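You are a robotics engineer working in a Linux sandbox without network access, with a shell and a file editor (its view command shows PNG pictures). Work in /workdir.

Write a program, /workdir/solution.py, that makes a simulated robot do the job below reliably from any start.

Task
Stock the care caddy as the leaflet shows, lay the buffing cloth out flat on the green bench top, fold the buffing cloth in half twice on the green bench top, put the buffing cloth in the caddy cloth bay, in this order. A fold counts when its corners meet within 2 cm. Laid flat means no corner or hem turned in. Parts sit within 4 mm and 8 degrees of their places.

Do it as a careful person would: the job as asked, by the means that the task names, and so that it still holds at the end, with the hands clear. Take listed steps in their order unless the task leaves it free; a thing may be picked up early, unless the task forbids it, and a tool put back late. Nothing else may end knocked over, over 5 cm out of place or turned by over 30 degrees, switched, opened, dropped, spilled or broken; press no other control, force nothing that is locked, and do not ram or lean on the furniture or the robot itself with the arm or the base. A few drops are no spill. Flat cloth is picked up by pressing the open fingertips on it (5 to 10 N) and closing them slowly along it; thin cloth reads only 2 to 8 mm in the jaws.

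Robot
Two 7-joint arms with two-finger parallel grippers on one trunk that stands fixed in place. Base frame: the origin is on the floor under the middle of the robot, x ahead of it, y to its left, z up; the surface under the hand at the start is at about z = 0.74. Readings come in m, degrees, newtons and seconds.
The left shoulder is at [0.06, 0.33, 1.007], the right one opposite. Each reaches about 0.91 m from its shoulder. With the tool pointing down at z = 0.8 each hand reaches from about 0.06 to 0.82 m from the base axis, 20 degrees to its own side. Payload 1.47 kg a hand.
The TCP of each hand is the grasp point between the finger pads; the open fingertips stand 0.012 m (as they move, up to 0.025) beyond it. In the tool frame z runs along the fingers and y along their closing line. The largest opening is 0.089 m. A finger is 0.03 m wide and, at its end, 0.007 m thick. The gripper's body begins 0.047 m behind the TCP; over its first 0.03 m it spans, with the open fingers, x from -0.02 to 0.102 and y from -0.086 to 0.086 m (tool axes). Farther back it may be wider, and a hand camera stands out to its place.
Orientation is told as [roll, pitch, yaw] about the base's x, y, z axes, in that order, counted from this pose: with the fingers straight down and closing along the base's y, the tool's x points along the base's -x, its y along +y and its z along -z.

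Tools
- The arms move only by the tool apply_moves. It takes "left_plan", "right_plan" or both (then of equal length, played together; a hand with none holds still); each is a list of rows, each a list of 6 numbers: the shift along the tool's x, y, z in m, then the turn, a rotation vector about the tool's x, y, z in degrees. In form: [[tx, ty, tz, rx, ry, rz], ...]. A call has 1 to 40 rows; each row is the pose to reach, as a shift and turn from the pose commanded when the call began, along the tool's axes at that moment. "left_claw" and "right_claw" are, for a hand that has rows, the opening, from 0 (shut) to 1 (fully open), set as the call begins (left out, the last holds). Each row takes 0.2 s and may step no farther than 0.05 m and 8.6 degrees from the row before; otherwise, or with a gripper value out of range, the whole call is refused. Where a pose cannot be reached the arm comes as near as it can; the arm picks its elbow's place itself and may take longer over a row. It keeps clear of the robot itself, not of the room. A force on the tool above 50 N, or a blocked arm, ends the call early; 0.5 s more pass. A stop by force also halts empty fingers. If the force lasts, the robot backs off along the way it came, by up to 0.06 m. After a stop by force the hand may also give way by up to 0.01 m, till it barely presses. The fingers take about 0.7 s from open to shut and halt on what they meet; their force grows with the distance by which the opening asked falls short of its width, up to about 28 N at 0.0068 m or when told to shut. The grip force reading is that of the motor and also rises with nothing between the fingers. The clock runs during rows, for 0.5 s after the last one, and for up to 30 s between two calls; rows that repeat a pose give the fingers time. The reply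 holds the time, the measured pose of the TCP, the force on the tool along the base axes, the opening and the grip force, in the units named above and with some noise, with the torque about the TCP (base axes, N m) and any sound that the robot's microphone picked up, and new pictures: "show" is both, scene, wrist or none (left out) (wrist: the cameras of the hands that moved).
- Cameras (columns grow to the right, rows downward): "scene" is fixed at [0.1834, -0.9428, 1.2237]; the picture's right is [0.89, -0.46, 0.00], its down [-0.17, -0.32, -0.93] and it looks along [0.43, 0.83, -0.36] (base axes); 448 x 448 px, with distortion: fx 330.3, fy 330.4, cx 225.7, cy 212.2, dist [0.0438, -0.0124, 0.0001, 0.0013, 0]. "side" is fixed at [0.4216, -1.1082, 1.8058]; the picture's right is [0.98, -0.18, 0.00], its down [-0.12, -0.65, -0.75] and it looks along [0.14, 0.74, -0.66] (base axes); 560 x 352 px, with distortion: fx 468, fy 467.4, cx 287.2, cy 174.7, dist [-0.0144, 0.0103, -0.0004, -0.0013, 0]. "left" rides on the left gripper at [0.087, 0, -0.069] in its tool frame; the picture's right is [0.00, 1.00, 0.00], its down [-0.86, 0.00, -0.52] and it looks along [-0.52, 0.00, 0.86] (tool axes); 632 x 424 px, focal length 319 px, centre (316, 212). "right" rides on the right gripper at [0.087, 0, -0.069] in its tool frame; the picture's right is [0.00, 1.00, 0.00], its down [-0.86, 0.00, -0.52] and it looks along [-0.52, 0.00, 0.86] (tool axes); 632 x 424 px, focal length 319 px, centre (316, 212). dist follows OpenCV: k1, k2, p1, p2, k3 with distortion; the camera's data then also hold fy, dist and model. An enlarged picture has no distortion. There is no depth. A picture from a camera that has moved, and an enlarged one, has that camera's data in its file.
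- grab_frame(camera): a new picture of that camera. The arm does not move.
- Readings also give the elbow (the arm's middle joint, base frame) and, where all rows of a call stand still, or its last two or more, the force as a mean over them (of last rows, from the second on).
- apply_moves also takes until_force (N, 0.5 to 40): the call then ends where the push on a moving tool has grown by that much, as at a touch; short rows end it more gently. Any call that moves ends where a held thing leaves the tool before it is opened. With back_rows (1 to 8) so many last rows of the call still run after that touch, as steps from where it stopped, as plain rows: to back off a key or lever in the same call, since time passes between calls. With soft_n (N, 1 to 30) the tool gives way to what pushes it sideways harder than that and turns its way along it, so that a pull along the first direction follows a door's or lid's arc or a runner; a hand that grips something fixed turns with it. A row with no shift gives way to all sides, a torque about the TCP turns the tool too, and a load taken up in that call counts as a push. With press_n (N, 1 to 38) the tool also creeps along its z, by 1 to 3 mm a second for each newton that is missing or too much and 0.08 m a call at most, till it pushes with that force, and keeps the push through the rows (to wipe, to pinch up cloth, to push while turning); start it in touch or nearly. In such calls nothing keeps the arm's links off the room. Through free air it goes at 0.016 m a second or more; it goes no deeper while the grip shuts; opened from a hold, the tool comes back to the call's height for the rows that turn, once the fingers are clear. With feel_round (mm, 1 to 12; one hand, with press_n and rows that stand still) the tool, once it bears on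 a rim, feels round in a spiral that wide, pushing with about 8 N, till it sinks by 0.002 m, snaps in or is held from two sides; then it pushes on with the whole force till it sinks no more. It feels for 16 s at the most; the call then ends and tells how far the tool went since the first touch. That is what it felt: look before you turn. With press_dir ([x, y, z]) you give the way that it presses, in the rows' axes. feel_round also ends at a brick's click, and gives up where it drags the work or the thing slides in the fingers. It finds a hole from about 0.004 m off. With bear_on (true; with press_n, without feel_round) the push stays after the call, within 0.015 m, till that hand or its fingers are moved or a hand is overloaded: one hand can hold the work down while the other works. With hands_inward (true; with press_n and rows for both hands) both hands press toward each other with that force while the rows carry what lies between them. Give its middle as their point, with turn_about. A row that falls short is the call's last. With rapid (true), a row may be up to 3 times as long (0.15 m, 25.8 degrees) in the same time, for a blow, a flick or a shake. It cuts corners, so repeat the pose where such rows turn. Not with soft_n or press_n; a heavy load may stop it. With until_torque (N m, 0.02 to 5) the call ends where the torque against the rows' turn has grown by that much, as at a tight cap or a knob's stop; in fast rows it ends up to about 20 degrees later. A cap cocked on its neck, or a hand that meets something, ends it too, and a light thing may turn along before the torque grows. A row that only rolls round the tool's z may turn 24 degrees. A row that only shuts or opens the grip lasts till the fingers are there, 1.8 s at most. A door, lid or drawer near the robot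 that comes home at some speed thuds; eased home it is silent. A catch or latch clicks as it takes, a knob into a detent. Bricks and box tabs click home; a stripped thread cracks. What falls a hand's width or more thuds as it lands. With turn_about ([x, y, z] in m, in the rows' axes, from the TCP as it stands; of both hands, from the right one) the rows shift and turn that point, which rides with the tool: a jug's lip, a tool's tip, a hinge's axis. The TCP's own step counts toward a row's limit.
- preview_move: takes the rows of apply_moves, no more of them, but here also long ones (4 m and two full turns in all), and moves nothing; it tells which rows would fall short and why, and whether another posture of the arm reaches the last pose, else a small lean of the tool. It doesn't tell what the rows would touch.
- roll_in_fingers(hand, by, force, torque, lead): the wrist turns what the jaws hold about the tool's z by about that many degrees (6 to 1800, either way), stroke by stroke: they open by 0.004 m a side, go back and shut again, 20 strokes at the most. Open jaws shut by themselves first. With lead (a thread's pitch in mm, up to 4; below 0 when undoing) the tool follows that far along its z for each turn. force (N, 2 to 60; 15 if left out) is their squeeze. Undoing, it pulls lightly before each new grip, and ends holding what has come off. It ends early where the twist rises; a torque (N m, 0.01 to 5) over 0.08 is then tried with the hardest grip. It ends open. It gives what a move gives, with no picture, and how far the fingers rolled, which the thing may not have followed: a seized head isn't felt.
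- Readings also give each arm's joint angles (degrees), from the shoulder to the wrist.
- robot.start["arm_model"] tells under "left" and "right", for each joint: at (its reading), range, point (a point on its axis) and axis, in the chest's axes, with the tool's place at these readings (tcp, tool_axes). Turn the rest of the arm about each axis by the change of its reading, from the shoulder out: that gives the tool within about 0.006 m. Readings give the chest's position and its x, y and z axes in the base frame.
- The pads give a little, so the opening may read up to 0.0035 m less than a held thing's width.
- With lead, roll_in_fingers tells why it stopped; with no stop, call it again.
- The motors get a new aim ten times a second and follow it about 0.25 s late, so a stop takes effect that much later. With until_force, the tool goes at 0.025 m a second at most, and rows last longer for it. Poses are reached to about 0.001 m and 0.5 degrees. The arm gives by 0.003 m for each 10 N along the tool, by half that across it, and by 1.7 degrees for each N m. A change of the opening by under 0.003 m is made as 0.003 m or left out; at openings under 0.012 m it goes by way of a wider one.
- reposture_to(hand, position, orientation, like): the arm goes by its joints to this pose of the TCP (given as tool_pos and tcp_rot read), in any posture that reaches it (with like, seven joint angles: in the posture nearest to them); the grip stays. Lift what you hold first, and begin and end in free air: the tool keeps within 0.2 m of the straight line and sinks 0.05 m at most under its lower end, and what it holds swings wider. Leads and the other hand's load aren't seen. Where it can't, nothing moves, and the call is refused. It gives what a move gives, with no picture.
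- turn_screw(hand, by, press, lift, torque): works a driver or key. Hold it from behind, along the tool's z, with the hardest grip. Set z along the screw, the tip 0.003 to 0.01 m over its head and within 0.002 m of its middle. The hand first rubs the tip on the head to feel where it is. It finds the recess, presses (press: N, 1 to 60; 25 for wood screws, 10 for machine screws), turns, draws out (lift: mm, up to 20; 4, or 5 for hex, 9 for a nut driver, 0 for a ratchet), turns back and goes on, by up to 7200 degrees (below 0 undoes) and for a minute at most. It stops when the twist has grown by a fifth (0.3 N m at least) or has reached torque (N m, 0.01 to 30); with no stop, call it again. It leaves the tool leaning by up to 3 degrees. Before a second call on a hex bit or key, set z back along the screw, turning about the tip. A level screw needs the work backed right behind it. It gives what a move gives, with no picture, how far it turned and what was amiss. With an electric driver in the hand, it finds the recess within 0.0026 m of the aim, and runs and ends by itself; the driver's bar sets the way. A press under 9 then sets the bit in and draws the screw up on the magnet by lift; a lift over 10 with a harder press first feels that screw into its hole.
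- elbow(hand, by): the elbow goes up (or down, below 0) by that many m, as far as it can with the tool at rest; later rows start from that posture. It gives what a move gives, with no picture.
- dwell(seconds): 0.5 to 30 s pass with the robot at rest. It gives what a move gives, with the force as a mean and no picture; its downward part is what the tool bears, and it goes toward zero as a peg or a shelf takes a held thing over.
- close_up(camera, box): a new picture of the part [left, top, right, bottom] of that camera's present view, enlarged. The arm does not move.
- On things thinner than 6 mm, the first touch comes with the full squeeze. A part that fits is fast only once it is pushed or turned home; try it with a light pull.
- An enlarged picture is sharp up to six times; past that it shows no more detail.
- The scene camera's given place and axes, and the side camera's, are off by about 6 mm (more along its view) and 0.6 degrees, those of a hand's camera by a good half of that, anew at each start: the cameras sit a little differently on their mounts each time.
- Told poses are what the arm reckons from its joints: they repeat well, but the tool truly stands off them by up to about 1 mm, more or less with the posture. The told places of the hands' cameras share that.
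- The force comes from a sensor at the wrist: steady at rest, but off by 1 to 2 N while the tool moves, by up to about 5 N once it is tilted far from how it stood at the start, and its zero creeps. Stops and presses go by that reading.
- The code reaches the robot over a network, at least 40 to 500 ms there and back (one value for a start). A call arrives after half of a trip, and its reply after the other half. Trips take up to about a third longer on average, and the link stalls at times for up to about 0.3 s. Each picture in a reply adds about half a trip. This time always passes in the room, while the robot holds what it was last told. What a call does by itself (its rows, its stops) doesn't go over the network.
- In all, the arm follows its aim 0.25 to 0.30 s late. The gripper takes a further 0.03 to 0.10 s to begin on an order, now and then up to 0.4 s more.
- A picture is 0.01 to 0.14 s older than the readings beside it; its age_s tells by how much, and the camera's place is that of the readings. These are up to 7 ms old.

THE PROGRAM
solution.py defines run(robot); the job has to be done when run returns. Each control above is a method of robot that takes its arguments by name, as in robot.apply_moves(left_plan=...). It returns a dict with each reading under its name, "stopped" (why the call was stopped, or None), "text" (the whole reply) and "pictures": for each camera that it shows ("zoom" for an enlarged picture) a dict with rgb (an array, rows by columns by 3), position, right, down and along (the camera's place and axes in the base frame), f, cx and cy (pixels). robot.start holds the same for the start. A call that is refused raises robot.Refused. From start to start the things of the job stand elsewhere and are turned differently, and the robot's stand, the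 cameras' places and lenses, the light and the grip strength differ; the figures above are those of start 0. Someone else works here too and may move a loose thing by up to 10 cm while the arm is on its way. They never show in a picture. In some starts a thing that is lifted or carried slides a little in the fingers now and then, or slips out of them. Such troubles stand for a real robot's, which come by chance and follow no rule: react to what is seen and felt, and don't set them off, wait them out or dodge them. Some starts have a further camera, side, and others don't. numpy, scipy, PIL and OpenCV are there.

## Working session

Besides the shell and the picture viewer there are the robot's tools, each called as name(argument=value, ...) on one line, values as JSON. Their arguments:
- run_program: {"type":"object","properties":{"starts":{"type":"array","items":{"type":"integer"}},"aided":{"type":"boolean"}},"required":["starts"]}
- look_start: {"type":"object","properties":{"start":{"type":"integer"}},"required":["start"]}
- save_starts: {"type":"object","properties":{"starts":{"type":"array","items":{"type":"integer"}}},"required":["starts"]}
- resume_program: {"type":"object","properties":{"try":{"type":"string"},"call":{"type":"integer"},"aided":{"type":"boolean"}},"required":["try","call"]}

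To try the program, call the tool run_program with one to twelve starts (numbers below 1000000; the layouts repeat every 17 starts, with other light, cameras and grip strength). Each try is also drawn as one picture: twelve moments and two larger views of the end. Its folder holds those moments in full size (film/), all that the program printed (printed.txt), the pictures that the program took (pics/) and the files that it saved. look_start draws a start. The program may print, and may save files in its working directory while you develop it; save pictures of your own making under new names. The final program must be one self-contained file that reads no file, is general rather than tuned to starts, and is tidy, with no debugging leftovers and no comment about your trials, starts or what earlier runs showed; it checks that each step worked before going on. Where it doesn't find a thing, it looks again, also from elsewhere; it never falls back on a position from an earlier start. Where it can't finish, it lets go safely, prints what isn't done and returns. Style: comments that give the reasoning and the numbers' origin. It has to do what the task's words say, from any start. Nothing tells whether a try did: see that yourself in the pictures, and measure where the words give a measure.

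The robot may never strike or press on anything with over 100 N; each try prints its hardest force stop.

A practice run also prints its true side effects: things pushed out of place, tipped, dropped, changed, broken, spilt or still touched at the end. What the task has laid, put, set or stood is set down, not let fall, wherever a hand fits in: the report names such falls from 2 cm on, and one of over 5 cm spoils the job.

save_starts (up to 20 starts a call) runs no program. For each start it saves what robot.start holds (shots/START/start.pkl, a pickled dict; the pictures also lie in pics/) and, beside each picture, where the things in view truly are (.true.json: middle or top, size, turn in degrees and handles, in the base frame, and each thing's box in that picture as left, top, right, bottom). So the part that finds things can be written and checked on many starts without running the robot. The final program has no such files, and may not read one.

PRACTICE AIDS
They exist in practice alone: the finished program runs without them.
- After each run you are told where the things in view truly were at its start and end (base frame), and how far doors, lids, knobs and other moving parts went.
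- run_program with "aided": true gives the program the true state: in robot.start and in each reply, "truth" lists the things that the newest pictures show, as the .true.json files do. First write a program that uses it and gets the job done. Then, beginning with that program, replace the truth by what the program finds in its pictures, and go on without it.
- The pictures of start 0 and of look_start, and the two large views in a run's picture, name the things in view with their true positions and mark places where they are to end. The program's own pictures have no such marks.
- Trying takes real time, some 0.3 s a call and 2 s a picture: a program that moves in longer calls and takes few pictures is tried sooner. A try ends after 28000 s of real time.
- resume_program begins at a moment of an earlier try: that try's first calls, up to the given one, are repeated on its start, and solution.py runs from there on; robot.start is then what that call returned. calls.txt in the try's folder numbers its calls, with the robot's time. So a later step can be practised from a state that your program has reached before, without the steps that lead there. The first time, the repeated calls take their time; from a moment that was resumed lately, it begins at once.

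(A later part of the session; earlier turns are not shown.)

```bash
cd /workdir && sed -n 400,820p dev/g_cloth.py
```

```text
    def draw_out(self, outline):
        """One hand lifts the cloth by what looks most like a corner, and trails it across the bench.
        The left one keeps its hold then; the right one only brings it within the other's reach."""
        def rating(tip):
            tries = sum(np.linalg.norm(tip.point - point) < 0.02 for point in self.spent)
            return tip.merit + 3 * np.linalg.norm(tip.point - outline.centre) - 1.5 * tries

        places = [(tip.point, bearing(tip.inward), tip.merit) for tip in sorted(self.tips(outline), key=rating, reverse=True)]
        tail, head = self.trail_points()
        for hand, (start, end) in zip(HANDS, ((tail, head), (self.middle + (0, 0.1, 0), tail + (0.05, 0.05, 0)))):
            self.bench.park(OTHER[hand])
            for (place, inward, merit), askew in itertools.product(places[:5] + [(outline.centre, 0, 0)], (0, 45, -45, 90)):
                point = outline.bite(place, inward + askew, self.BITE)
                if point is None:
                    continue
                point[2] = self.bench.caddy.height(point)
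                points = [point, at(point, BENCH + 0.2), at(start, BENCH + self.DRAWN + 0.02), at(end, BENCH + 0.016)]
                routes = [self.route(hand, points, inward + askew + side, wrap(170 - inward - askew - side)) for side in (90, -90)]
                plan = self.plan({hand: sorted(filter(None, routes), key=lambda path: round(path[1][1][2, 2], 1))})
                if plan is None:
                    continue
                self.debug("trail", [], place, (askew / 1e3, merit))
                self.spent.append(place)
                if self.pinch(*plan, self.LIGHT):
                    self.moved((start + end) / 2)
                    self.way, self.cornered, self.joins, self.opened = unit(end - start), [hand] * bool(merit > 0.5), 0, False
                    self.carry(part_of(plan[0], 2, None), step=0.04)
                    self.debug("trailed", [hand])
                    if hand == "right":
                        self.set_down()
                return
        raise Failed("no hand can get at the cloth")

    def take_second(self, outline):
        """One hand holds the cloth, which has trailed behind it. What trailed farthest is one of its own corners,
        and lies smooth: the other hand takes that, and both lay it down. Hung from any point and such a corner,
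        the cloth lands as a triangle. Its apex is the corner next to that one, so the second time they have a hem."""
        (keeper,), taker, self.joins = self.holding, OTHER[self.holding[0]], self.joins + 1
        held = at(self.fingertip(keeper), outline.z)
        tips = sorted((tip for tip in outline.tips() if np.linalg.norm(tip.point - held) > 0.165),
                      key=lambda tip: (tip.point - held) @ self.way - 0.08 * tip.merit)
        self.debug("drawn", [keeper], *[(tip.merit, np.linalg.norm(tip.point - held), (held - tip.point) @ self.way) for tip in tips[:4]])
        for tip in tips[:2] if self.held() and outline.area < 0.64 * SIDE ** 2 and self.joins < 6 else ():
            tries = sum(np.linalg.norm(tip.point - point) < 0.03 for point in self.spent)
            plan = tries < 2 and (held - tip.point) @ self.way > 0.09 and self.join_plan(outline, tip)
            if plan:
                paths, joints = plan
                self.debug("join", [], tip.point, (tip.merit,))
                self.spent.append(tip.point)
                self.carry({keeper: paths[keeper][1:2]})
                self.rig.swing_elbow(keeper, joints[keeper])
                if self.pinch({taker: paths[taker]}, joints, self.LIGHT, 1.0 if tries else self.SINGLE):
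                    self.cornered.append(taker)
                    self.stretch_and_lay(paths)
                return
        self.bench.park(taker)
        if self.rest and self.held():
            self.unroll(self.rest)
        self.set_down()

    def join_plan(self, outline, tip):
        """A plan for the free hand to take that tip, and for both to lay the cloth; or None."""
        rig, (keeper,), taker = self.rig, self.holding, OTHER[self.holding[0]]
        held, yaw = at(self.fingertip(keeper), BENCH + 0.012), bearing(-rig.pose(keeper)[1][:, 0])
        line = bearing(tip.point - held) + 180 * (keeper == "right")        # from the left hand to the right one
        if self.rest and np.linalg.norm(tip.point - held) < 0.3:
            twist, courses = self.twist(tip, line), self.courses(heading(0))
            closings = [self.closing(tip, line, askew) + twist for askew in (0, 45)]
        else:
            # The half of the triangle that hangs nearer to the robot will lie on top. The pleat is made along its hem.
            twist, end = 0, np.clip(self.near + 0.21, 0.53, 0.65)
            courses = [(max(end - back - 0.22, self.near - 0.02), end - back) for back in (0, 0.03)]
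            closings = [line + by * (1 if taker == "right" else -1) for by in (-45, 0, 90)]
        pinches = [(outline.bite(tip.point, closing, self.BITE), closing) for closing in closings]
        pinches = sorted((p for p in pinches if p[0] is not None), key=lambda p: max(np.linalg.norm(p[0] - tip.point), 0.052))
        for (pinch, closing), least in itertools.product(pinches, (0, 10)):
            lean = {"partner": line + 180 * (taker == "right") + twist, "least": least} if least else {}
            if not self.plan({keeper: [[rig.pose(keeper)] * 2], taker: self.routes(taker, [at(pinch, BENCH)], closing, **lean)}):
                continue
            ends, turned = {keeper: held, taker: at(pinch, BENCH)}, wrap(-90 - line)
            for course in courses:
                points = self.lay_points([ends[hand] for hand in HANDS], *course)
                taking = self.routes(taker, points[taker], closing, turned - twist, **lean)
                keeping = (self.route(keeper, points[keeper], yaw, turned + by, (0.01, 0.02)) for by in (0, 35, -35))
                plan = taking and self.plan({keeper: [path[1:2] + path[1:] for path in keeping if path], taker: taking})
                if plan:
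                    return plan
        return None

    # -- laying it out flat -----------------------------------------------------------
    def pairs(self, outline):
        """Pairs of tips that may be the ends of a hem, one for the left hand and one for the right; the likeliest first."""
        rated, mostly_open = [], outline.area > 0.6 * SIDE ** 2
        for a, b in itertools.permutations(self.tips(outline), 2):
            way, length = unit(b.point - a.point), np.linalg.norm(b.point - a.point)
            if way[1] > 0.15 or length < 0.16:
                continue
            angles = np.degrees(np.arccos(np.clip([a.inward @ way, -b.inward @ way], -1, 1)))
            angles *= np.sign(cross2(way, np.array([a.inward, b.inward]))) * np.sign(cross2(way, outline.centre - a.point))
            across = cross2(way, outline.points - a.point[:2])
            beyond = min(across.max(), -across.min())       # a hem has all of the cloth on one side
            hem = np.exp(-(max(abs(length - 0.28) - 0.02, 0) / 0.03) ** 2 - (((angles - 45) / 40) ** 2).sum() - (beyond / 0.05) ** 2)
            merits = (0.1 + a.merit) * (0.1 + b.merit)
            if mostly_open:     # laid by its near hem, it is turned over, and what was tucked under comes out
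                merits *= 1 - 0.7 * unit((a.point + b.point) / 2 - outline.centre)[0]
            tries = sum(np.linalg.norm(tip.point - point) < 0.03 for tip in (a, b) for point in self.spent)
            if hem > 0.01 if mostly_open else hem > 0.15 and max(a.merit, b.merit) > 0.5 and tries < 2:
                rated.append((merits * hem * 0.6 ** tries * (1 - 0.3 * way[1]), a, b))
        return [pair for _, *pair in sorted(rated, key=lambda r: -r[0])]

    def courses(self, way):
        """Courses on which to lay the cloth along that way, the best first: the x at which it begins to
        come down, and the x at which the fingertips land. As far apart as what hangs, they land it taut."""
        courses = [(self.near + back, self.near + back + travel) for back, travel in ((0, 0.25), (0, 0.22), (0.02, 0.2), (0.03, 0.16))]
        if way[0] < 0:
            return [(end + 0.06, start + 0.08) for start, end in courses]
        # Drawn up over the bench's edge, 0.02 m in front of the green top, the trailing hem is combed straight.
        return [(self.front - 0.05, self.near + 0.25)] + courses if self.front > 0.27 else courses

    def lay_points(self, pinches, start, end):
        """Where the fingertips go that pinch at these points. Side by side they lift
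        the cloth till it hangs free, and trail it on that course into its place."""
        left, right = pinches
        way, lap = np.sign(end - start), 0.06 * (start < self.front)
        stages = [(max(start, self.near), self.HANGING + 0.028)]
        stages += [(start, self.HANGING + 0.028), (start, self.HANGING - 0.05)] if lap else [(start + 0.005 * way, self.HANGING + 0.01)]
        stages += [(end, max(self.HANGING - abs(end - start), 0) + 0.035), (end, 0.016), (end + 0.075 * way, 0.009)]
        span = np.linalg.norm(right - left) * heading(90)
        stages = [np.array([x, self.right + 0.015 - max(span[1] - 0.26, 0) / 2, BENCH + z]) for x, z in stages]
        shift = stages[0] + span / 2 - (left + right) / 2
        return {hand: [point, at(point + 0.25 * shift, BENCH + 0.12)] + [stage + side * span for stage in stages]
                for hand, point, side in zip(HANDS, pinches, (1, 0))}

    @staticmethod
    def twist(tip, line):
        """By how much the hem at an own corner runs off the line between the hands."""
        return (tip.merit > 0.3) * np.clip(wrap(bearing(tip.inward) - line - 45, 90), -30, 30)

    @staticmethod
    def closing(tip, line, askew):
        """The heading along which the fingers close at an end of a hem. Pleats that run along the hem
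        let the cloth hang as a plain sheet; the more they are `askew` to it, the more they turn its sides in."""
        return line + np.copysign(90 - askew, wrap(bearing(tip.inward) - line, 180))

    def lay_plan(self, outline, tips, askew, course):
        """A plan for laying the cloth by these tips, or None."""
        line = bearing(tips[1].point - tips[0].point)
        twists = [self.twist(tip, line) for tip in tips]
        closings = [self.closing(tip, line, askew) + twist for tip, twist in zip(tips, twists)]
        pinches = [outline.bite(tip.point, closing, self.BITE) for tip, closing in zip(tips, closings)]
        if any(point is None for point in pinches):
            return None
        points = self.lay_points([at(point, BENCH) for point in pinches], *course)
        close = np.linalg.norm(pinches[1] - pinches[0]) < 0.215 and askew == 0      # upright, the wrists need that much
        routes = {}
        for hand, closing, twist, partner in zip(HANDS[::-1], closings[::-1], twists[::-1], (line + 180, line)):
            lean = {"partner": partner + twist, "least": 10} if close else {}
            routes[hand] = self.routes(hand, points[hand], closing, wrap(-90 - line) - twist, **lean)
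            if not routes[hand]:
                return None
        return self.plan(routes)

    def lay_out(self, outline):
        """Take a hem in both hands, draw it taut, and lay the cloth down. False if no hem shows or none is in reach."""
        for a, b in self.pairs(outline)[:5]:
            way = heading(180 * (cross2(b.point - a.point, outline.centre - a.point) < 0))
            for askew, course in itertools.product((0, 45), self.courses(way)):
                plan = self.lay_plan(outline, (a, b), askew, course)
                if plan is not None:
                    self.debug("chose", [], a.point, b.point, (a.merit, b.merit), (askew / 1e3, way[0] / 1e3, abs(course[1] - course[0])))
                    self.spent += [a.point, b.point]
                    # Where it lies double, a light pinch may get the top layer alone, and the rest falls open.
                    opened = outline.area > 0.6 * SIDE ** 2
                    if self.pinch(*plan, self.PRESS if opened else self.LIGHT):
                        self.opened, self.joins = opened, 0
                        self.cornered = [hand for merit, hand in sorted(zip((a.merit, b.merit), HANDS)) if merit > 0.5 and not opened]
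                        self.stretch_and_lay(plan[0])
                    return True
        return False

    def stretch_and_lay(self, paths):
        """Lift the cloth; the left hand draws it taut, as far as the wall lets it; then both lay it
        down. Unless they have a hem between them, a hand that has a corner keeps its hold."""
        rig, (pos, rot) = self.rig, paths["left"][3]
        self.moved(self.middle)
        self.way = heading(180 * (paths["right"][-1][0][0] < paths["right"][3][0][0]))

        def widened(by):
            return {"left": [(p + (0, by, 0), r) for p, r in paths["left"][3:]], "right": paths["right"][3:]}

        def possible(paths):
            return all(self.clear(pose, 0.02) for pose in paths["left"][-3:]) and rig.rehearse(paths, choices=3)

        self.carry(part_of(paths, 2, 4), step=0.03)
        most = min(1.3 * SIDE - (pos[1] - paths["right"][3][0][1]), 0.2)
        most = next((by for by in np.arange(most, 0, -0.02) if possible(widened(by))), 0.0)
        if most and self.held() and rig.prepare({"left": widened(most)["left"][:1]}):
            rig.go("left", pos + (0, most, 0), rot, step=0.005, until_force=2.0)
        self.debug("stretched", HANDS)
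        # Eased by 4 mm, the hem lands straight but not under strain.
        paths = widened(max(rig.pose("left")[0][1] - pos[1] - 0.004, 0))
        rig.prepare(paths)
        self.carry(part_of(paths, 0, -2), step=0.03)
        self.carry(part_of(paths, -2, -1))
        cornered = [hand for hand in self.cornered if self.PLEAT < rig.opening(hand) < self.SINGLE + 0.001]
        hem = len(cornered) == 2 and np.linalg.norm(self.fingertip("left") - self.fingertip("right")) < SIDE - 0.01
        self.cornered = [] if hem else cornered[-1:]
        self.rest = {hand: paths[hand] for hand in self.cornered}
        self.unroll({hand: paths[hand] for hand in HANDS if hand not in self.cornered})

    def shift(self, outline, leeway):
        """Slide the open cloth into its place and square it up, under two fingertips set wide
        apart. False if it is there, give or take the leeway (twice that toward the open sides)."""
        off = np.array([outline.points.min(0) + SIDE / 2, outline.points.max(0) - SIDE / 2]) - self.middle[:2]
        if self.shifts > 2 or outline.whole and off[0].min() > -leeway and off[1].max() < 2 * leeway:
            return False
        centre, _, angle = cv2.minAreaRect(outline.points.astype(np.float32))
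        centre, turned, opening = at(centre, BENCH), -wrap(angle, 90), 0.07
        way = unit(self.middle - centre)
        # They stand ahead of its middle, so that most of it is pulled.
        for ahead, closing in itertools.product((0.06, 0), (90, 0)):
            points = [centre + ahead * way, self.middle + turn(UP, np.radians(turned)) @ (ahead * way)]
            plan = self.plan_for_one(points, closing - turned / 2, turned, (opening, opening), turning=(1, 2))
            if plan is not None:
                (hand, (_, start, end)), = plan[0].items()
                self.debug("shift", [], self.middle - centre, (turned / 1e3,))
                self.spot, self.shifts = self.middle, self.shifts + 1
                self.press_on(*plan, bite=opening, press=5)
                self.rig.go(hand, self.rig.pose(hand)[0] + end[0] - start[0], end[1], step=0.01, degrees=3, anyway=True, press_n=5)
                self.lift_off()
                return True
        return False

    def wipe(self, outline):
        """Wipe out what hems show turned in, two at once if both hands get there. One finger holds the cloth
        down; the other goes outward as the hand opens, meets the hem and pushes it over. That draws ridges
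        out too. False if nothing shows but where it was wiped in vain, or if it was twice in a row."""
        vain = [places for places, area in self.wiped if outline.area < area + 0.015 * SIDE ** 2]
        flaps = [(point, way) for point, way in outline.flaps()
                 if len(vain) < 2 and all(np.linalg.norm(point - outline.middle - place) > 0.05 for place in sum(vain, []))]
        options = [dict(zip(HANDS, pair)) for pair in itertools.permutations(flaps[:4], 2) if pair[0][0][1] > pair[1][0][1] + 0.17]
        options += [{hand: flap} for flap in flaps for hand in HANDS[::-1]]
        openings = (0.013, 0.033, 0.052, 0.068, 0.08, FULL_OPENING)
        for aside, strokes in itertools.product((0, 35, -35), options):
            routes = {hand: self.routes(hand, [at(point + by * heading(way + aside), BENCH) for by in (0, 0.038)], way + aside,
                                        openings=(openings[0], openings[-1])) for hand, (point, way) in strokes.items()}
            if "right" not in strokes and routes["left"]:
                self.bench.park("right")
            plan = self.plan(routes)
            if plan is not None:
                self.debug("wipe", [], *[(*point[:2], (way + aside) / 1e3) for point, way in strokes.values()])
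                self.wiped.append(([point - outline.middle for point, _ in strokes.values()], outline.area))
                stays = {hand: -heading(way + aside) for hand, (_, way) in strokes.items()}
                higher, steep = self.variant("higher", (0.0012, 0.03))

                def tipped(hand, opening):
                    """So that the finger that holds bears more than the one that wipes."""
                    return turn(np.cross(UP, stays[hand]), min(higher / (opening + 0.007), steep)) @ plan[0][hand][1][1]

                paths = {hand: [(pos + tip_length(0.01) * (rot - tipped(hand, 0))[:, 2], tipped(hand, 0)) for pos, rot in path[:2]]
                         for hand, path in plan[0].items()}
                self.press_on(paths, plan[1], bite=openings[0], press=5)
                self.slide(stays, openings, 5, tipped)
                self.lift_off()
                return True
        return False

    # -- folding and putting away -------------------------------------------------------
    def fold_points(self, hem, goal, taken, layers):
        """Where the fingertips go that take so much at a point of an edge, and lay that point on the goal."""
        way, height = unit(goal - hem), 0.010 + 0.004 * layers
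        start, end = at(hem + taken * way, BENCH), at(goal - taken * way, BENCH)
        # An arc of this height keeps the half that is turned over just slack, so that the other half lies still.
        arc = [start + part * (end - start) + 0.357 * np.linalg.norm(end - start) * UP for part in (0.35, 0.65)]
        return [self.scoop_point(hem, way, taken), *arc, end + height * UP, end + (taken + 0.008) * way + (height - 0.002) * UP]

    def fold(self, plan, ways, taken, outline):
        rig, paths, way = self.rig, plan[0], unit(sum(ways.values()))
        if not self.scoop(plan, ways, taken, 2 ** self.folds):
            return
        rig.prepare(part_of(paths, 2, None))
        if self.folds:
            # The jaws read alike on a pleat of the upper layer and on both layers upright. So the
            # end is raised a little first: the bench has to show where it lay.
            (hand, path), = paths.items()
            pose, lay = rig.pose(hand), self.fingertip(hand) - (taken - 0.014) * way
            self.carry({hand: [(pose[0] + 0.03 * way + 0.045 * UP, pose[1])]})
            view = hand_view(rig, hand)
            pixels = view.project(np.array([lay + along * way + across * np.cross(UP, way)
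                                            for along in np.linspace(-0.006, 0.006, 5) for across in np.linspace(-0.025, 0.025, 11)]))
            left = view.sample(Outline.orange(view).astype(np.float32), pixels).mean()
            self.debug("raised", [hand], (left,))
            if left > self.variant("left", 0.5):
                self.carry({hand: [(pose[0] + 0.004 * UP, pose[1])]})
                return self.undo(ways, taken)
        self.moved(outline.centre + SIDE / 4 * way)
        self.folds, self.spines = self.folds + 1, self.spines[:self.folds] + [-way]
        self.carry(part_of(paths, 2, -1))
        self.unroll(paths, pat=True)

    def fold_first(self, outline):
        """Both hands take a hem by its corners and lay it on the opposite one; the near hem, if they can."""
        corners, taken = outline.quadrangle()[0], 0.028
        for i in np.argsort(outline.middles()[:, 0]):
            ends = corners[np.array([(i, i - 1, i + 1), (i - 1, i, i - 2)]) % 4]
            routes, ways = {}, {}
            for hand, (corner, other, goal) in zip(HANDS, sorted(ends, key=lambda end: -end[0] @ heading(75))):
                # The fingers stand 2 mm within the side, and end 1.5 mm farther in: a taut hem would not lie down.
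                points = self.fold_points(corner + 0.017 * unit(other - corner), goal + 0.0185 * unit(other - corner), taken, 1)
                ways[hand] = unit(goal - corner)
                routes[hand] = self.routes(hand, points, bearing(ways[hand]), openings=(taken + self.BESIDE, 0.02))
            plan = self.plan(routes)
            if plan is not None:
                self.debug("fold", [], (bearing(ways["left"]) / 1e3,))
                self.fold(plan, ways, taken, outline)
                return True
        return False

    def fold_again(self, outline):
        """One hand takes an end of the strip and lays it on the other end: the right on the left, so that the
        fold faces the caddy. It takes hold nearer to the loose corners than to the first fold, which is stiffer."""
        middles, taken = outline.middles() - self.variant("along", 0.008) * self.spines[0], self.variant("taken2", 0.032)
        ends = sorted(max(middles[0::2], middles[1::2], key=lambda e: np.linalg.norm(e[0] - e[1])), key=lambda p: p[1])
        for hem, goal in (ends, ends[::-1]):
            way = unit(goal - hem)
            # The bend round two layers takes up some of the length.
            points = self.fold_points(hem, goal + self.variant("over", 0.008) * way, taken, 2)
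            plan = self.plan_for_one(points, bearing(way), openings=(taken + self.BESIDE, 0.02))
            if plan is not None:
                self.debug("again", [], hem, (len(plan[0].get("left", ())) / 1e3,))
                self.fold(plan, dict.fromkeys(plan[0], way), taken, outline)
                return True
        return False

    def put_away(self, outline):
        """Lift the folded cloth by a deep bite at a fold, the last one if it can be, which wraps all the layers. Hanging,
        they fan out. So their hems are drawn over the caddy's rim, which combs them together, and trailed into the bay.
        It comes in from the front, where the opening hand stays clear of the bottles."""
        self.bench.check_caddy()
        caddy, corners, middles = self.bench.caddy, outline.quadrangle()[0], outline.middles()
        bay, way = caddy.point(Caddy.BAY, Caddy.BAY_FLOOR), heading(np.degrees(caddy.pose[2]))
        taken = self.variant("taken3", 0.055)
        rim, end, hanging = at(bay - Caddy.BAY_HALF * way, Caddy.TOP), bay + (SIDE / 4 - taken) * way, SIDE / 2 - taken
        comb = rim + (hanging - self.variant("lap", 0.015)) * UP
        # At the end of its reach, the hand cannot open with both fingertips down.
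        for spine, (spread, raised) in itertools.product(self.spines[::-1], ((taken, 0), (0.025, 0.006))):
            i = np.argmax(middles @ spine)
            edge, out = at(middles[i], BENCH), unit(np.cross(corners[i] - corners[i - 1], UP))
            points = [self.scoop_point(edge, -out, taken), edge - (taken + 0.02) * out + 0.06 * UP,
                      edge - (taken + 0.06) * out + (hanging + 0.045) * UP, comb - 0.05 * way, comb + 0.04 * way,
                      rim + (hanging + 0.003) * (0.8 * way + 0.6 * UP), end - 0.015 * way + 0.045 * UP, end + spread / 2 * way + raised * UP]
            # It turns when the cloth hangs free.
            plan = self.plan_for_one(points, bearing(out), wrap(bearing(way) - bearing(out)), (taken + self.BESIDE, spread), turning=(3, 4))
            if plan is not None:
                (hand, path), = plan[0].items()
                self.debug("away", [], edge, (len(plan[0].get("left", ())) / 1e3, bearing(out) / 1e3))
                if self.scoop(plan, {hand: -out}, taken, 4):
                    self.moved(bay)
                    self.carry({hand: path[2:-1] + [(path[-1][0] - spread / 2 * way + 0.012 * UP, path[-1][1])]})
                    self.debug("laid", self.holding)
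                    self.rig.grip(hand, 0, rows=4, press_n=3)
                    self.slide({hand: -way}, np.linspace(0.005, spread, 4), 3)
                    self.lift_off()
                return True
        return False

    def in_bay(self, outline):
        caddy = self.bench.caddy
        local = (np.c_[outline.points, np.zeros(len(outline.points))] - caddy.point(Caddy.BAY, 0)) @ turn(UP, caddy.pose[2])
        return np.abs(local).max() < Caddy.BAY_HALF + 0.002

    # -- the whole of it ----------------------------------------------------------------
    def advance(self, outline):
        """Make the move that this look calls for. True if none is left."""
        folds = self.folds or 0
        if self.holding:
            self.take_second(outline)
            return False
        if self.neat(outline, folds) and (folds < 2 or self.stacked(outline)):
            if folds == 2 and self.in_bay(outline):
                return True
            if not folds and self.shift(outline, 0.022):
                return False
            self.folds, self.misses = folds, self.misses + 1
            moved = self.misses < 5 and (self.fold_first, self.fold_again, self.put_away)[folds](outline)
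        else:
            moved = (folds < 2 and outline.area > (0.72 if self.opened else 0.85) * SIDE ** 2 / 2 ** folds
                     and (not folds and self.shift(outline, 0.04) or self.wipe(outline)))
        if not moved:       # a fold that came out untidy, or lies out of reach, is opened and laid flat again
            if folds and outline.area < 1.15 * SIDE ** 2 / 2 ** folds:
                self.known = self.loose_corners(outline)
            self.folds = None
            if not (self.lay_out(outline) or outline.area > 0.6 * SIDE ** 2 and self.shift(outline, 0.022)):
                self.draw_out(outline)
        return False

    def stow(self):
        for _ in range(self.variant("rounds", 60)):
            try:
                outline = self.look()
                self.debug("sides", [], outline)
                if self.advance(outline):
                    return
            except (Failed, self.rig.robot.Refused) as trouble:
                print(f"With the cloth: {trouble}.")
                self.set_down()
                self.bench.stand_back()
        self.set_down()
        raise Failed("the cloth is not folded and in its bay")
```

```bash
cd /workdir && cat dev/f_cloth.py && cat dev/c1.py dev/c2.py dev/mkres.py vv.sh mk.sh
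```

```text
# ---------------------------------------------------------------------------
# The cloth as seen from above
# ---------------------------------------------------------------------------
SIDE = 0.294        # the cloth is a square of this side (measured in pictures)


def cross2(a, b):
    return a[..., 0] * b[..., 1] - a[..., 1] * b[..., 0]


class Tip:
    """A point that sticks out of the outline. `inward` halves its angle, and
    `merit` is near 1 for one of the cloth's own corners that lies flat and alone."""

    def __init__(self, point, inward, angle, merit):
        self.point, self.inward, self.angle, self.merit = point, inward, angle, merit


class Outline:
    """The cloth's outline on the level z: `points` run round it 1 mm apart, counter-clockwise."""

    CELL = 0.001

    def __init__(self, view, pixels, mask, z):
        self.view, self.pixels, self.z = view, pixels, z
        self.sight = cv2.erode(mask, np.ones((5, 5)), borderValue=0)
        rim = max(cv2.findContours(pixels, cv2.RETR_EXTERNAL, cv2.CHAIN_APPROX_NONE)[0], key=len)[:, 0]
        self.whole = view.sample(self.sight, rim).min() > 0.5
        points = ndimage.gaussian_filter1d(view.onto(rim, z)[:, :2], 1.0, axis=0, mode="wrap")
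        self.area = cross2(points, np.roll(points, -1, 0)).sum() / 2
        points, self.area = points[::1 if self.area > 0 else -1], abs(self.area)
        closed = np.vstack([points, points[:1]])
        run = np.r_[0, np.cumsum(np.linalg.norm(np.diff(closed, axis=0), axis=1))]
        steps = np.arange(0, run[-1], self.CELL)
        self.points = np.stack([np.interp(steps, run, closed[:, i]) for i in (0, 1)], 1)
        self.middle = at((self.points.min(0) + self.points.max(0)) / 2, z)
        moments = cv2.moments(self.points.astype(np.float32) * 1000)
        self.centre = np.array([moments["m10"] / moments["m00"] / 1000, moments["m01"] / moments["m00"] / 1000, z])

    @staticmethod
    def orange(view):
        return (view.hue > 14) & (view.hue < 40) & (view.saturation > 0.52)

    @staticmethod
    def paint(view, mask, wood):
        """The cloth's pixels, or None. Its rounded edges shine pale, so the orange is grown by a little
        into whatever is redder than green. The caddy's `wood` has the same hue, but not half the colour."""
        red, green, blue = cv2.split(view.smooth)
        orange = Outline.orange(view) & (mask > 0.5)
        pure = orange & (view.saturation > 0.8) & (red - blue > 0.9)
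        if not pure.any():
            return None
        colour = (red - blue) / np.median((red - blue)[pure])
        orange &= (colour > 0.2) & (~wood | ((view.saturation > 0.7) & (colour > 0.55)))
        orange = cv2.morphologyEx(orange.astype(np.uint8), cv2.MORPH_OPEN, np.ones((3, 3)))
        reach = 2 * int(view.f / 110) + 1
        pixels = orange | (cv2.dilate(orange, np.ones((reach, reach))) & (red > 1.1 * green) & (colour > 0.1) & (mask > 0.5) & ~wood)
        pixels = cv2.morphologyEx(pixels, cv2.MORPH_CLOSE, np.ones((reach, reach)))     # over the shade in a crease
        count, labels, stats, _ = cv2.connectedComponentsWithStats(pixels)
        if count < 2 or stats[1:, cv2.CC_STAT_AREA].max() < (view.f / 15) ** 2:
            return None
        return ndimage.binary_fill_holes(labels == 1 + np.argmax(stats[1:, cv2.CC_STAT_AREA])).astype(np.uint8)

    def covers(self, points):
        return self.view.sample(self.pixels.astype(np.float32), self.view.project(points))

    def bite(self, point, closing, opening):
        """The place nearest to the point where fingers that close along that heading
        stand wholly on the cloth (they are 7 mm thick and 30 mm wide); or None."""
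        along, across = (opening / 2 + 0.011) * heading(closing), heading(closing + 90)
        probes = np.array([a * along + b * across for a, b in
                           ((1, 0.005), (1, -0.005), (-1, 0.005), (-1, -0.005), (0, 0.015), (0, -0.015))])
        places = at(point, self.z) + level_grid((-0.07, -0.07), (0.07, 0.07), 0.0015, 0).reshape(-1, 3)
        places = places[self.covers(places[:, None] + probes).min(1) > 0.5]
        return places[np.argmin(np.linalg.norm(places - point, axis=1))] if len(places) else None

    def creased(self, point, radius=0.018):
        """The share of the cloth round this point that is a hem or crease lying over other cloth. There
        the brightness changes by over 3 % in a millimetre; on smooth cloth by half that at most."""
        patch = self.view.project(point + level_grid((-radius,) * 2, (radius,) * 2, 0.0005, 0))
        bright = cv2.GaussianBlur(self.view.sample(self.view.log, patch)[..., :2].mean(2), (0, 0), 1.4)
        inner = cv2.erode(self.view.sample(self.pixels, patch), cv2.getStructuringElement(cv2.MORPH_ELLIPSE, (13, 13)))
        return ((np.hypot(*np.gradient(bright)) > 0.015) * inner).sum() / max(inner.sum(), 400)

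    def seams(self):
        """The points (0.7 mm apart) where a hem or a ridge shows within the outline. A hem is a line of 1 to 2 mm
        that is a few per cent darker or paler; summed over 20 mm, it stands well out of the grain."""
        cell = 0.0007
        grid = level_grid(self.points.min(0), self.points.max(0), cell, self.z)
        pixels = self.view.project(grid)
        inside = self.view.sample(self.pixels * self.sight, pixels) > 0.99
        depth = cv2.distanceTransform(np.pad(inside, 1).astype(np.uint8), cv2.DIST_L2, 3)[1:-1, 1:-1] * cell
        bright = self.view.sample(self.view.log, pixels)[..., :2].mean(2)
        inner = (depth > 0.003).astype(np.float32)
        fine, coarse = (cv2.GaussianBlur(bright * inner, (0, 0), s) / (cv2.GaussianBlur(inner, (0, 0), s) + 1e-6) for s in (1, 3))
        normals = np.array([heading(angle) for angle in range(0, 180, 12)])
        offsets, lines = np.indices((31, 31)).transpose(1, 2, 0) - 15, []
        for normal in normals[:, :2]:
            kernel = np.exp(-(offsets @ normal) ** 2 / 1.2 - cross2(offsets, normal) ** 2 / 128)
            lines.append(np.abs(cv2.filter2D((fine - coarse) * inner, -1, kernel / kernel.sum())))
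        strength = np.max(lines, 0) * (depth > 0.006)
        grain = np.median(strength[depth > 0.006])
        labels, count = ndimage.label(strength > 2.1 * grain, np.ones((3, 3)))
        found = np.r_[False, ndimage.maximum(strength, labels, np.arange(1, count + 1)) > 3.2 * grain][labels]
        return grid[found]

    def flaps(self):
        """Where a hem may lie turned in, the likeliest first: near each corner and the middle of each side, a point
        0.018 m within the seams there (room for two fingertips), and the heading outward across them."""
        seams, flaps = self.seams(), []
        corners = np.c_[cv2.boxPoints(cv2.minAreaRect(self.points.astype(np.float32))), np.full(4, self.z)]
        for site, radius in [(c, 0.1) for c in corners] + [(m, 0.075) for m in (corners + np.roll(corners, 1, 0)) / 2]:
            near = seams[np.linalg.norm(seams - site, axis=1) < radius]
            if len(near) > 200:
                middle = near.mean(0)
                along, way = np.linalg.svd(near - middle, full_matrices=False)[2][:2]
                way *= np.sign(way @ (middle - self.centre))
                lane = near[np.abs((near - middle) @ along) < 0.018] - middle
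                if len(lane):
                    flaps.append((len(near) * radius ** 3, middle + (np.percentile(lane @ way, 3) - 0.018) * way, bearing(way)))
        return [flap for _, *flap in sorted(flaps, key=lambda f: -f[0])]

    def tips(self):
        """Every bulge of the outline. An own corner has straight hems that meet sharply at a
        right angle, and no crease close by; where a fold ends, the outline is rounded."""
        points, count = self.points, len(self.points)
        back, ahead = np.roll(points, 9, 0) - points, np.roll(points, -9, 0) - points
        angles = np.degrees(np.arctan2(cross2(ahead, back), (ahead * back).sum(1))) % 360
        sharpest = (angles == ndimage.minimum_filter1d(angles, 17, mode="wrap")) & (angles < 152)
        tips = []
        clear = self.view.sample(self.sight, self.view.project(np.c_[points, np.full(count, self.z)])) > 0.99
        for i in np.flatnonzero(sharpest & ndimage.minimum_filter1d(clear, 21, mode="wrap")):
            ways, feet, bends = [], [], []
            for sense in (1, -1):
                hem = points[(i + sense * np.arange(3, 20)) % count]
                _, spread, axes = np.linalg.svd(hem - hem.mean(0))
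                ways.append(axes[0] * np.sign(axes[0] @ (hem[-1] - hem[0])))
                feet.append(hem.mean(0))
                bends.append(spread[1] / np.sqrt(len(hem)))
            angle = np.degrees(np.arctan2(cross2(*ways), ways[0] @ ways[1])) % 360
            inward = at(turn(UP, np.radians(angle / 2))[:2, :2] @ ways[0], 0)
            meet = feet[0] + ways[0] * cross2(feet[1] - feet[0], ways[1]) / max(cross2(*ways), 0.2)
            blunt = np.linalg.norm(points - meet, axis=1).min()
            creased = self.creased(at(points[i], self.z) + 0.018 * inward)
            merit = np.exp(-((angle - 90) / 25) ** 2 - (max(blunt - 0.0012, 0) / 0.0015) ** 2
                           - (max(bends) / 0.0008) ** 2 - (creased / 0.15) ** 2)
            tip = Tip(at(meet if blunt < 0.003 else points[i], self.z), inward, angle, merit)
            tip.info = blunt, max(bends), creased
            tips.append(tip)
        return tips

    def middles(self):
        """The middles of the quadrangle's sides; each lies before the corner of the same number."""
        corners = self.quadrangle()[0]
        return (corners + np.roll(corners, 1, 0)) / 2

    def quadrangle(self):
        """The four corners of the quadrangle that follows the outline best, in its
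        order, and how far from it the outline strays at most."""
        hull = cv2.convexHull(self.points.astype(np.float32))
        corners = cv2.boxPoints(cv2.minAreaRect(hull)).astype(float)
        corners = corners[::1 if cross2(corners[1] - corners[0], corners[2] - corners[1]) > 0 else -1]
        for _ in range(3):
            ways = np.array([unit(b - a) for a, b in zip(corners, np.roll(corners, -1, 0))])
            nearest = np.argmin(np.abs(cross2(ways, self.points[:, None] - corners)), 1)
            if np.bincount(nearest, minlength=4).min() < 20:
                return np.c_[corners, np.full(4, self.z)], 1.0
            lines = [cv2.fitLine(self.points[nearest == k].astype(np.float32) * 1000, cv2.DIST_HUBER, 0, 0.01, 0.01)[:, 0]
                     for k in range(4)]
            corners = np.array([a[2:] + a[:2] * cross2(b[2:] - a[2:], b[:2]) / cross2(a[:2], b[:2])
                                for a, b in zip(np.roll(lines, 1, 0), lines)], float) / 1000
        ways = np.array([unit(b - a) for a, b in zip(corners, np.roll(corners, -1, 0))])
        stray = np.abs(cross2(ways, self.points[:, None] - corners)).min(1).max()
        missing = np.linalg.norm(self.points[:, None] - corners, axis=2).min(0).max()
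        return np.c_[corners, np.full(4, self.z)], max(stray, missing)
VAR={}
def _snap(s,tag):
    g=s.rig; cam='side' if 'side' in g.robot.start['pictures'] or getattr(g,'hasside',False) else 'scene'
    if not hasattr(g,'sv'): g.sv=View(g.robot.start['pictures'].get(cam) or g.call('grab_frame',camera=cam)['pictures'][cam])
    hs=list(s.holding) or None
    c=np.mean([s.fingertip(h) for h in hs],0) if hs else s.spot.copy(); c=(c+at(s.middle,(c[2]+BENCH)/2))/2
    u=g.sv.project(c); r=g.sv.f*0.22/np.linalg.norm(c-g.sv.pos); H,W=g.sv.rgb.shape[:2]
    u=np.clip(u,[1.5*r,r],[W-1.5*r,H-r])
    p=g.call('close_up',camera=cam,box=[int(u[0]-1.5*r),int(u[1]-r),int(u[0]+1.5*r),int(u[1]+r)])['pictures']['zoom']
    pickle.dump(dict(pic=p,truth=dict(g.truth)),open(f'x{g.n:03d}_{tag}.pkl','wb'))
class TimeUp(Exception): pass
def _cd(s,tag,hands,*a):
    r=s.rig.now; f=lambda v:np.round(np.array(v)*1e3).astype(int).tolist()
    if tag=='sides':
        o=a[0]; q,stray=o.quadrangle(); t=s.rig.truth.get('buffing cloth')
        print(f"#{s.rig.n} t={r['clock']:.0f} LOOK folds={s.folds} open={o.area/SIDE**2:.2f} whole={o.whole} bay={int(s.in_bay(o))} neat={int(_neat(s,o,s.folds or 0))} sides",f(np.linalg.norm(q-np.roll(q,1,0),axis=1)),'stray',f(stray),'mid',f(o.centre[:2]),*(['truth',f(t['own_corners']),t['lies_open'],t['top_z'],'apart',_apart(t['own_corners'],s.folds)] if t else []))
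        if time.time()-s.rig.t0>VAR.get('real',1e9): raise TimeUp()
        return
    if tag not in ('carried','open','op','up'): print(f"#{s.rig.n} t={r['clock']:.0f} {tag}",*[f"{h[0]}{f(s.fingertip(h))} yaw{bearing(-s.rig.pose(h)[1][:,0])%360:.0f} ln{np.degrees(np.arccos(-s.rig.pose(h)[1][2,2])):.0f} sw{np.degrees(Chain.swivel(s.rig.chain[h].forward(s.rig.joints()[h])[2])):.0f} F{r[h+'_wrist_force']} w{r[h+'_gripper_width']*1e3:.1f}" for h in hands],*[f(x) for x in a])
    if tag in SNAP and s.folds: _snap(s,tag)
    if tag in WRIST and s.folds:
        for h in hands:
            p=s.rig.call('close_up',camera=h,box=[106,100,526,380])['pictures']['zoom']; pickle.dump(dict(pic=p),open(f'w{s.rig.n:03d}_{tag}_{h[0]}.pkl','wb'))
SNAP=(); WRIST=()
Fingers.debug=_cd; Fingers.variant=lambda s,k,d:VAR.get(k,d)
_neat=Cloth.neat
def _tneat(s,o,folds):
    t=s.rig.truth.get('buffing cloth')
    if not folds or not t or not VAR.get('truth'): return _neat(s,o,folds)
    return _apart(t['own_corners'],folds)<=VAR['truth'] and abs(o.area/SIDE**2*2**folds-1)<0.2
Cloth.neat=_tneat
def run(robot):
    b=Bench(robot); g=b.rig
    try:
        b.look_round(); print('cad',b.caddy.pose*[1e3,1e3,57.3],round(b.caddy.misfit,2),[p.key for p in b.parts if p.pose is None],b.front,g.wall_y)
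        Stocker(b).stock()
    except Exception: print(traceback.format_exc()[-900:])
    try:
        print('CLOTH',g.n); c=Cloth(b)
        while True:
            c.stow(); print('DONE')
            if not VAR.get('loop'): break
            c.folds=None
    except TimeUp: c.set_down()
    except Exception: print(traceback.format_exc()[-900:])
    b.stand_back()
    print('rt',round(time.time()-g.t0),g.now['clock'],[p.key for p in b.parts if not p.seated])

def _apart(C,folds):
    C=np.array(C); D=cdist(C,C)*1e3
    return round(D.max()) if folds==2 else round(min(max(D[0,1],D[2,3]),max(D[0,3],D[1,2]))) if folds==1 else ''
_rng=np.random.default_rng()
def _var(s,k,d):
    v=VAR.get(k,d)
    if isinstance(v,list):
        v=v[_rng.integers(len(v))]; print('   var',k,v)
    return v
Fingers.variant=_var
_tips=Cloth.tips
def _ttips(s,o):
    t=s.rig.truth.get('buffing cloth')
    if t and VAR.get('known') and not len(s.known):
        s.known=np.array(t['own_corners']); r=_tips(s,o); s.known=[]; return r
    return _tips(s,o)
Cloth.tips=_ttips
_stacked=Cloth.stacked
def _tst(s,o):
    r=_stacked(s,o); print('   stacked',r); return True
Cloth.stacked=_tst
def _apart(C,folds):
    C=np.array(C); D=cdist(C,C)*1e3
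    return round(D.max()) if folds==2 else round(min(max(D[0,1],D[2,3]),max(D[0,3],D[1,2]))) if folds==1 else ''
# mkres.py RUN/S@CALL=fn ... -> dev/res.py : benches as those runs knew them, picked by the clock
exec(open('/workdir/dev/ld.py').read())
import os
R=[]
for spec in sys.argv[1:]:
    spec,fn=spec.split('='); run,call=spec.split('@'); run=run.replace('/','_start'); n=int(run.split('start')[1]); call=int(call)
    t=float([l for l in open(f'runs/{run}/calls.txt') if l.split()[0]==str(call)][0].split()[1])
    ds=[pickle.load(open(f,'rb')) for f in sorted(glob.glob(f'runs/{run}/p*r.pkl'))]; d=([x for x in ds if x['read']['clock']<=t+1] or ds)[-1]
    g,vs,T=shot(n%17); lf=Leaflet.find(vs); c0=T['care caddy']['centre']; c=d['truth'].get('care caddy') or T['care caddy']
    sp=(d['truth'].get('buffing cloth') or T['buffing cloth'])['centre']
    R.append((t,fn,[c['centre'][0],c['centre'][1],float(np.radians(c['yaw']+90))],c0[0]-0.254,c0[1]+0.667,lf.tolist(),d['mount'].tolist(),'side' in g.robot.start['pictures'],list(sp)))
open('/workdir/dev/res.py','w').write(f'''
RES={R!r}
def run(robot):
    b=Bench.__new__(Bench); g=b.rig=Rig(robot); b.steps=leaflet_steps(); b.parts=sum(b.steps,[])
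    t=g.call('dwell',seconds=0.5)['clock']; _,fn,cad,b.front,g.wall_y,lf,mt,g.hasside,sp=min(RES,key=lambda r:abs(r[0]+1-t))
    b.caddy=Caddy(cad); b.leaflet=np.array(lf); g.obstacles=Leaflet.blocks(b.leaflet); g.mount['right']=np.array(mt)
    for p in b.parts: p.pose=p.seat(b.caddy); p.seated=True
    c=Cloth(b); c.spot=at(sp,BENCH); print(fn,time.strftime('%X'))
    try: globals()[fn](c,b,g)
    except Exception: print(traceback.format_exc()[-900:])
    print('rt',round(time.time()-g.t0),g.now['clock']-t,time.strftime('%X'))
def show(c):
    o=c.look(); c.debug('sides',[],o); return o
''')
print([r[:2] for r in R])
#!/bin/sh
echo "V=dict($2)" > /workdir/dev/v.py; cd /workdir; ./mk.sh quiet.py r1.py c1.py res.py v.py $1 >/dev/null
#!/bin/sh
cd /workdir/dev && cat [a-h]_*.py dbg.py "$@" > ../solution.py && python3 -m py_compile ../solution.py && wc -l ../solution.py
```

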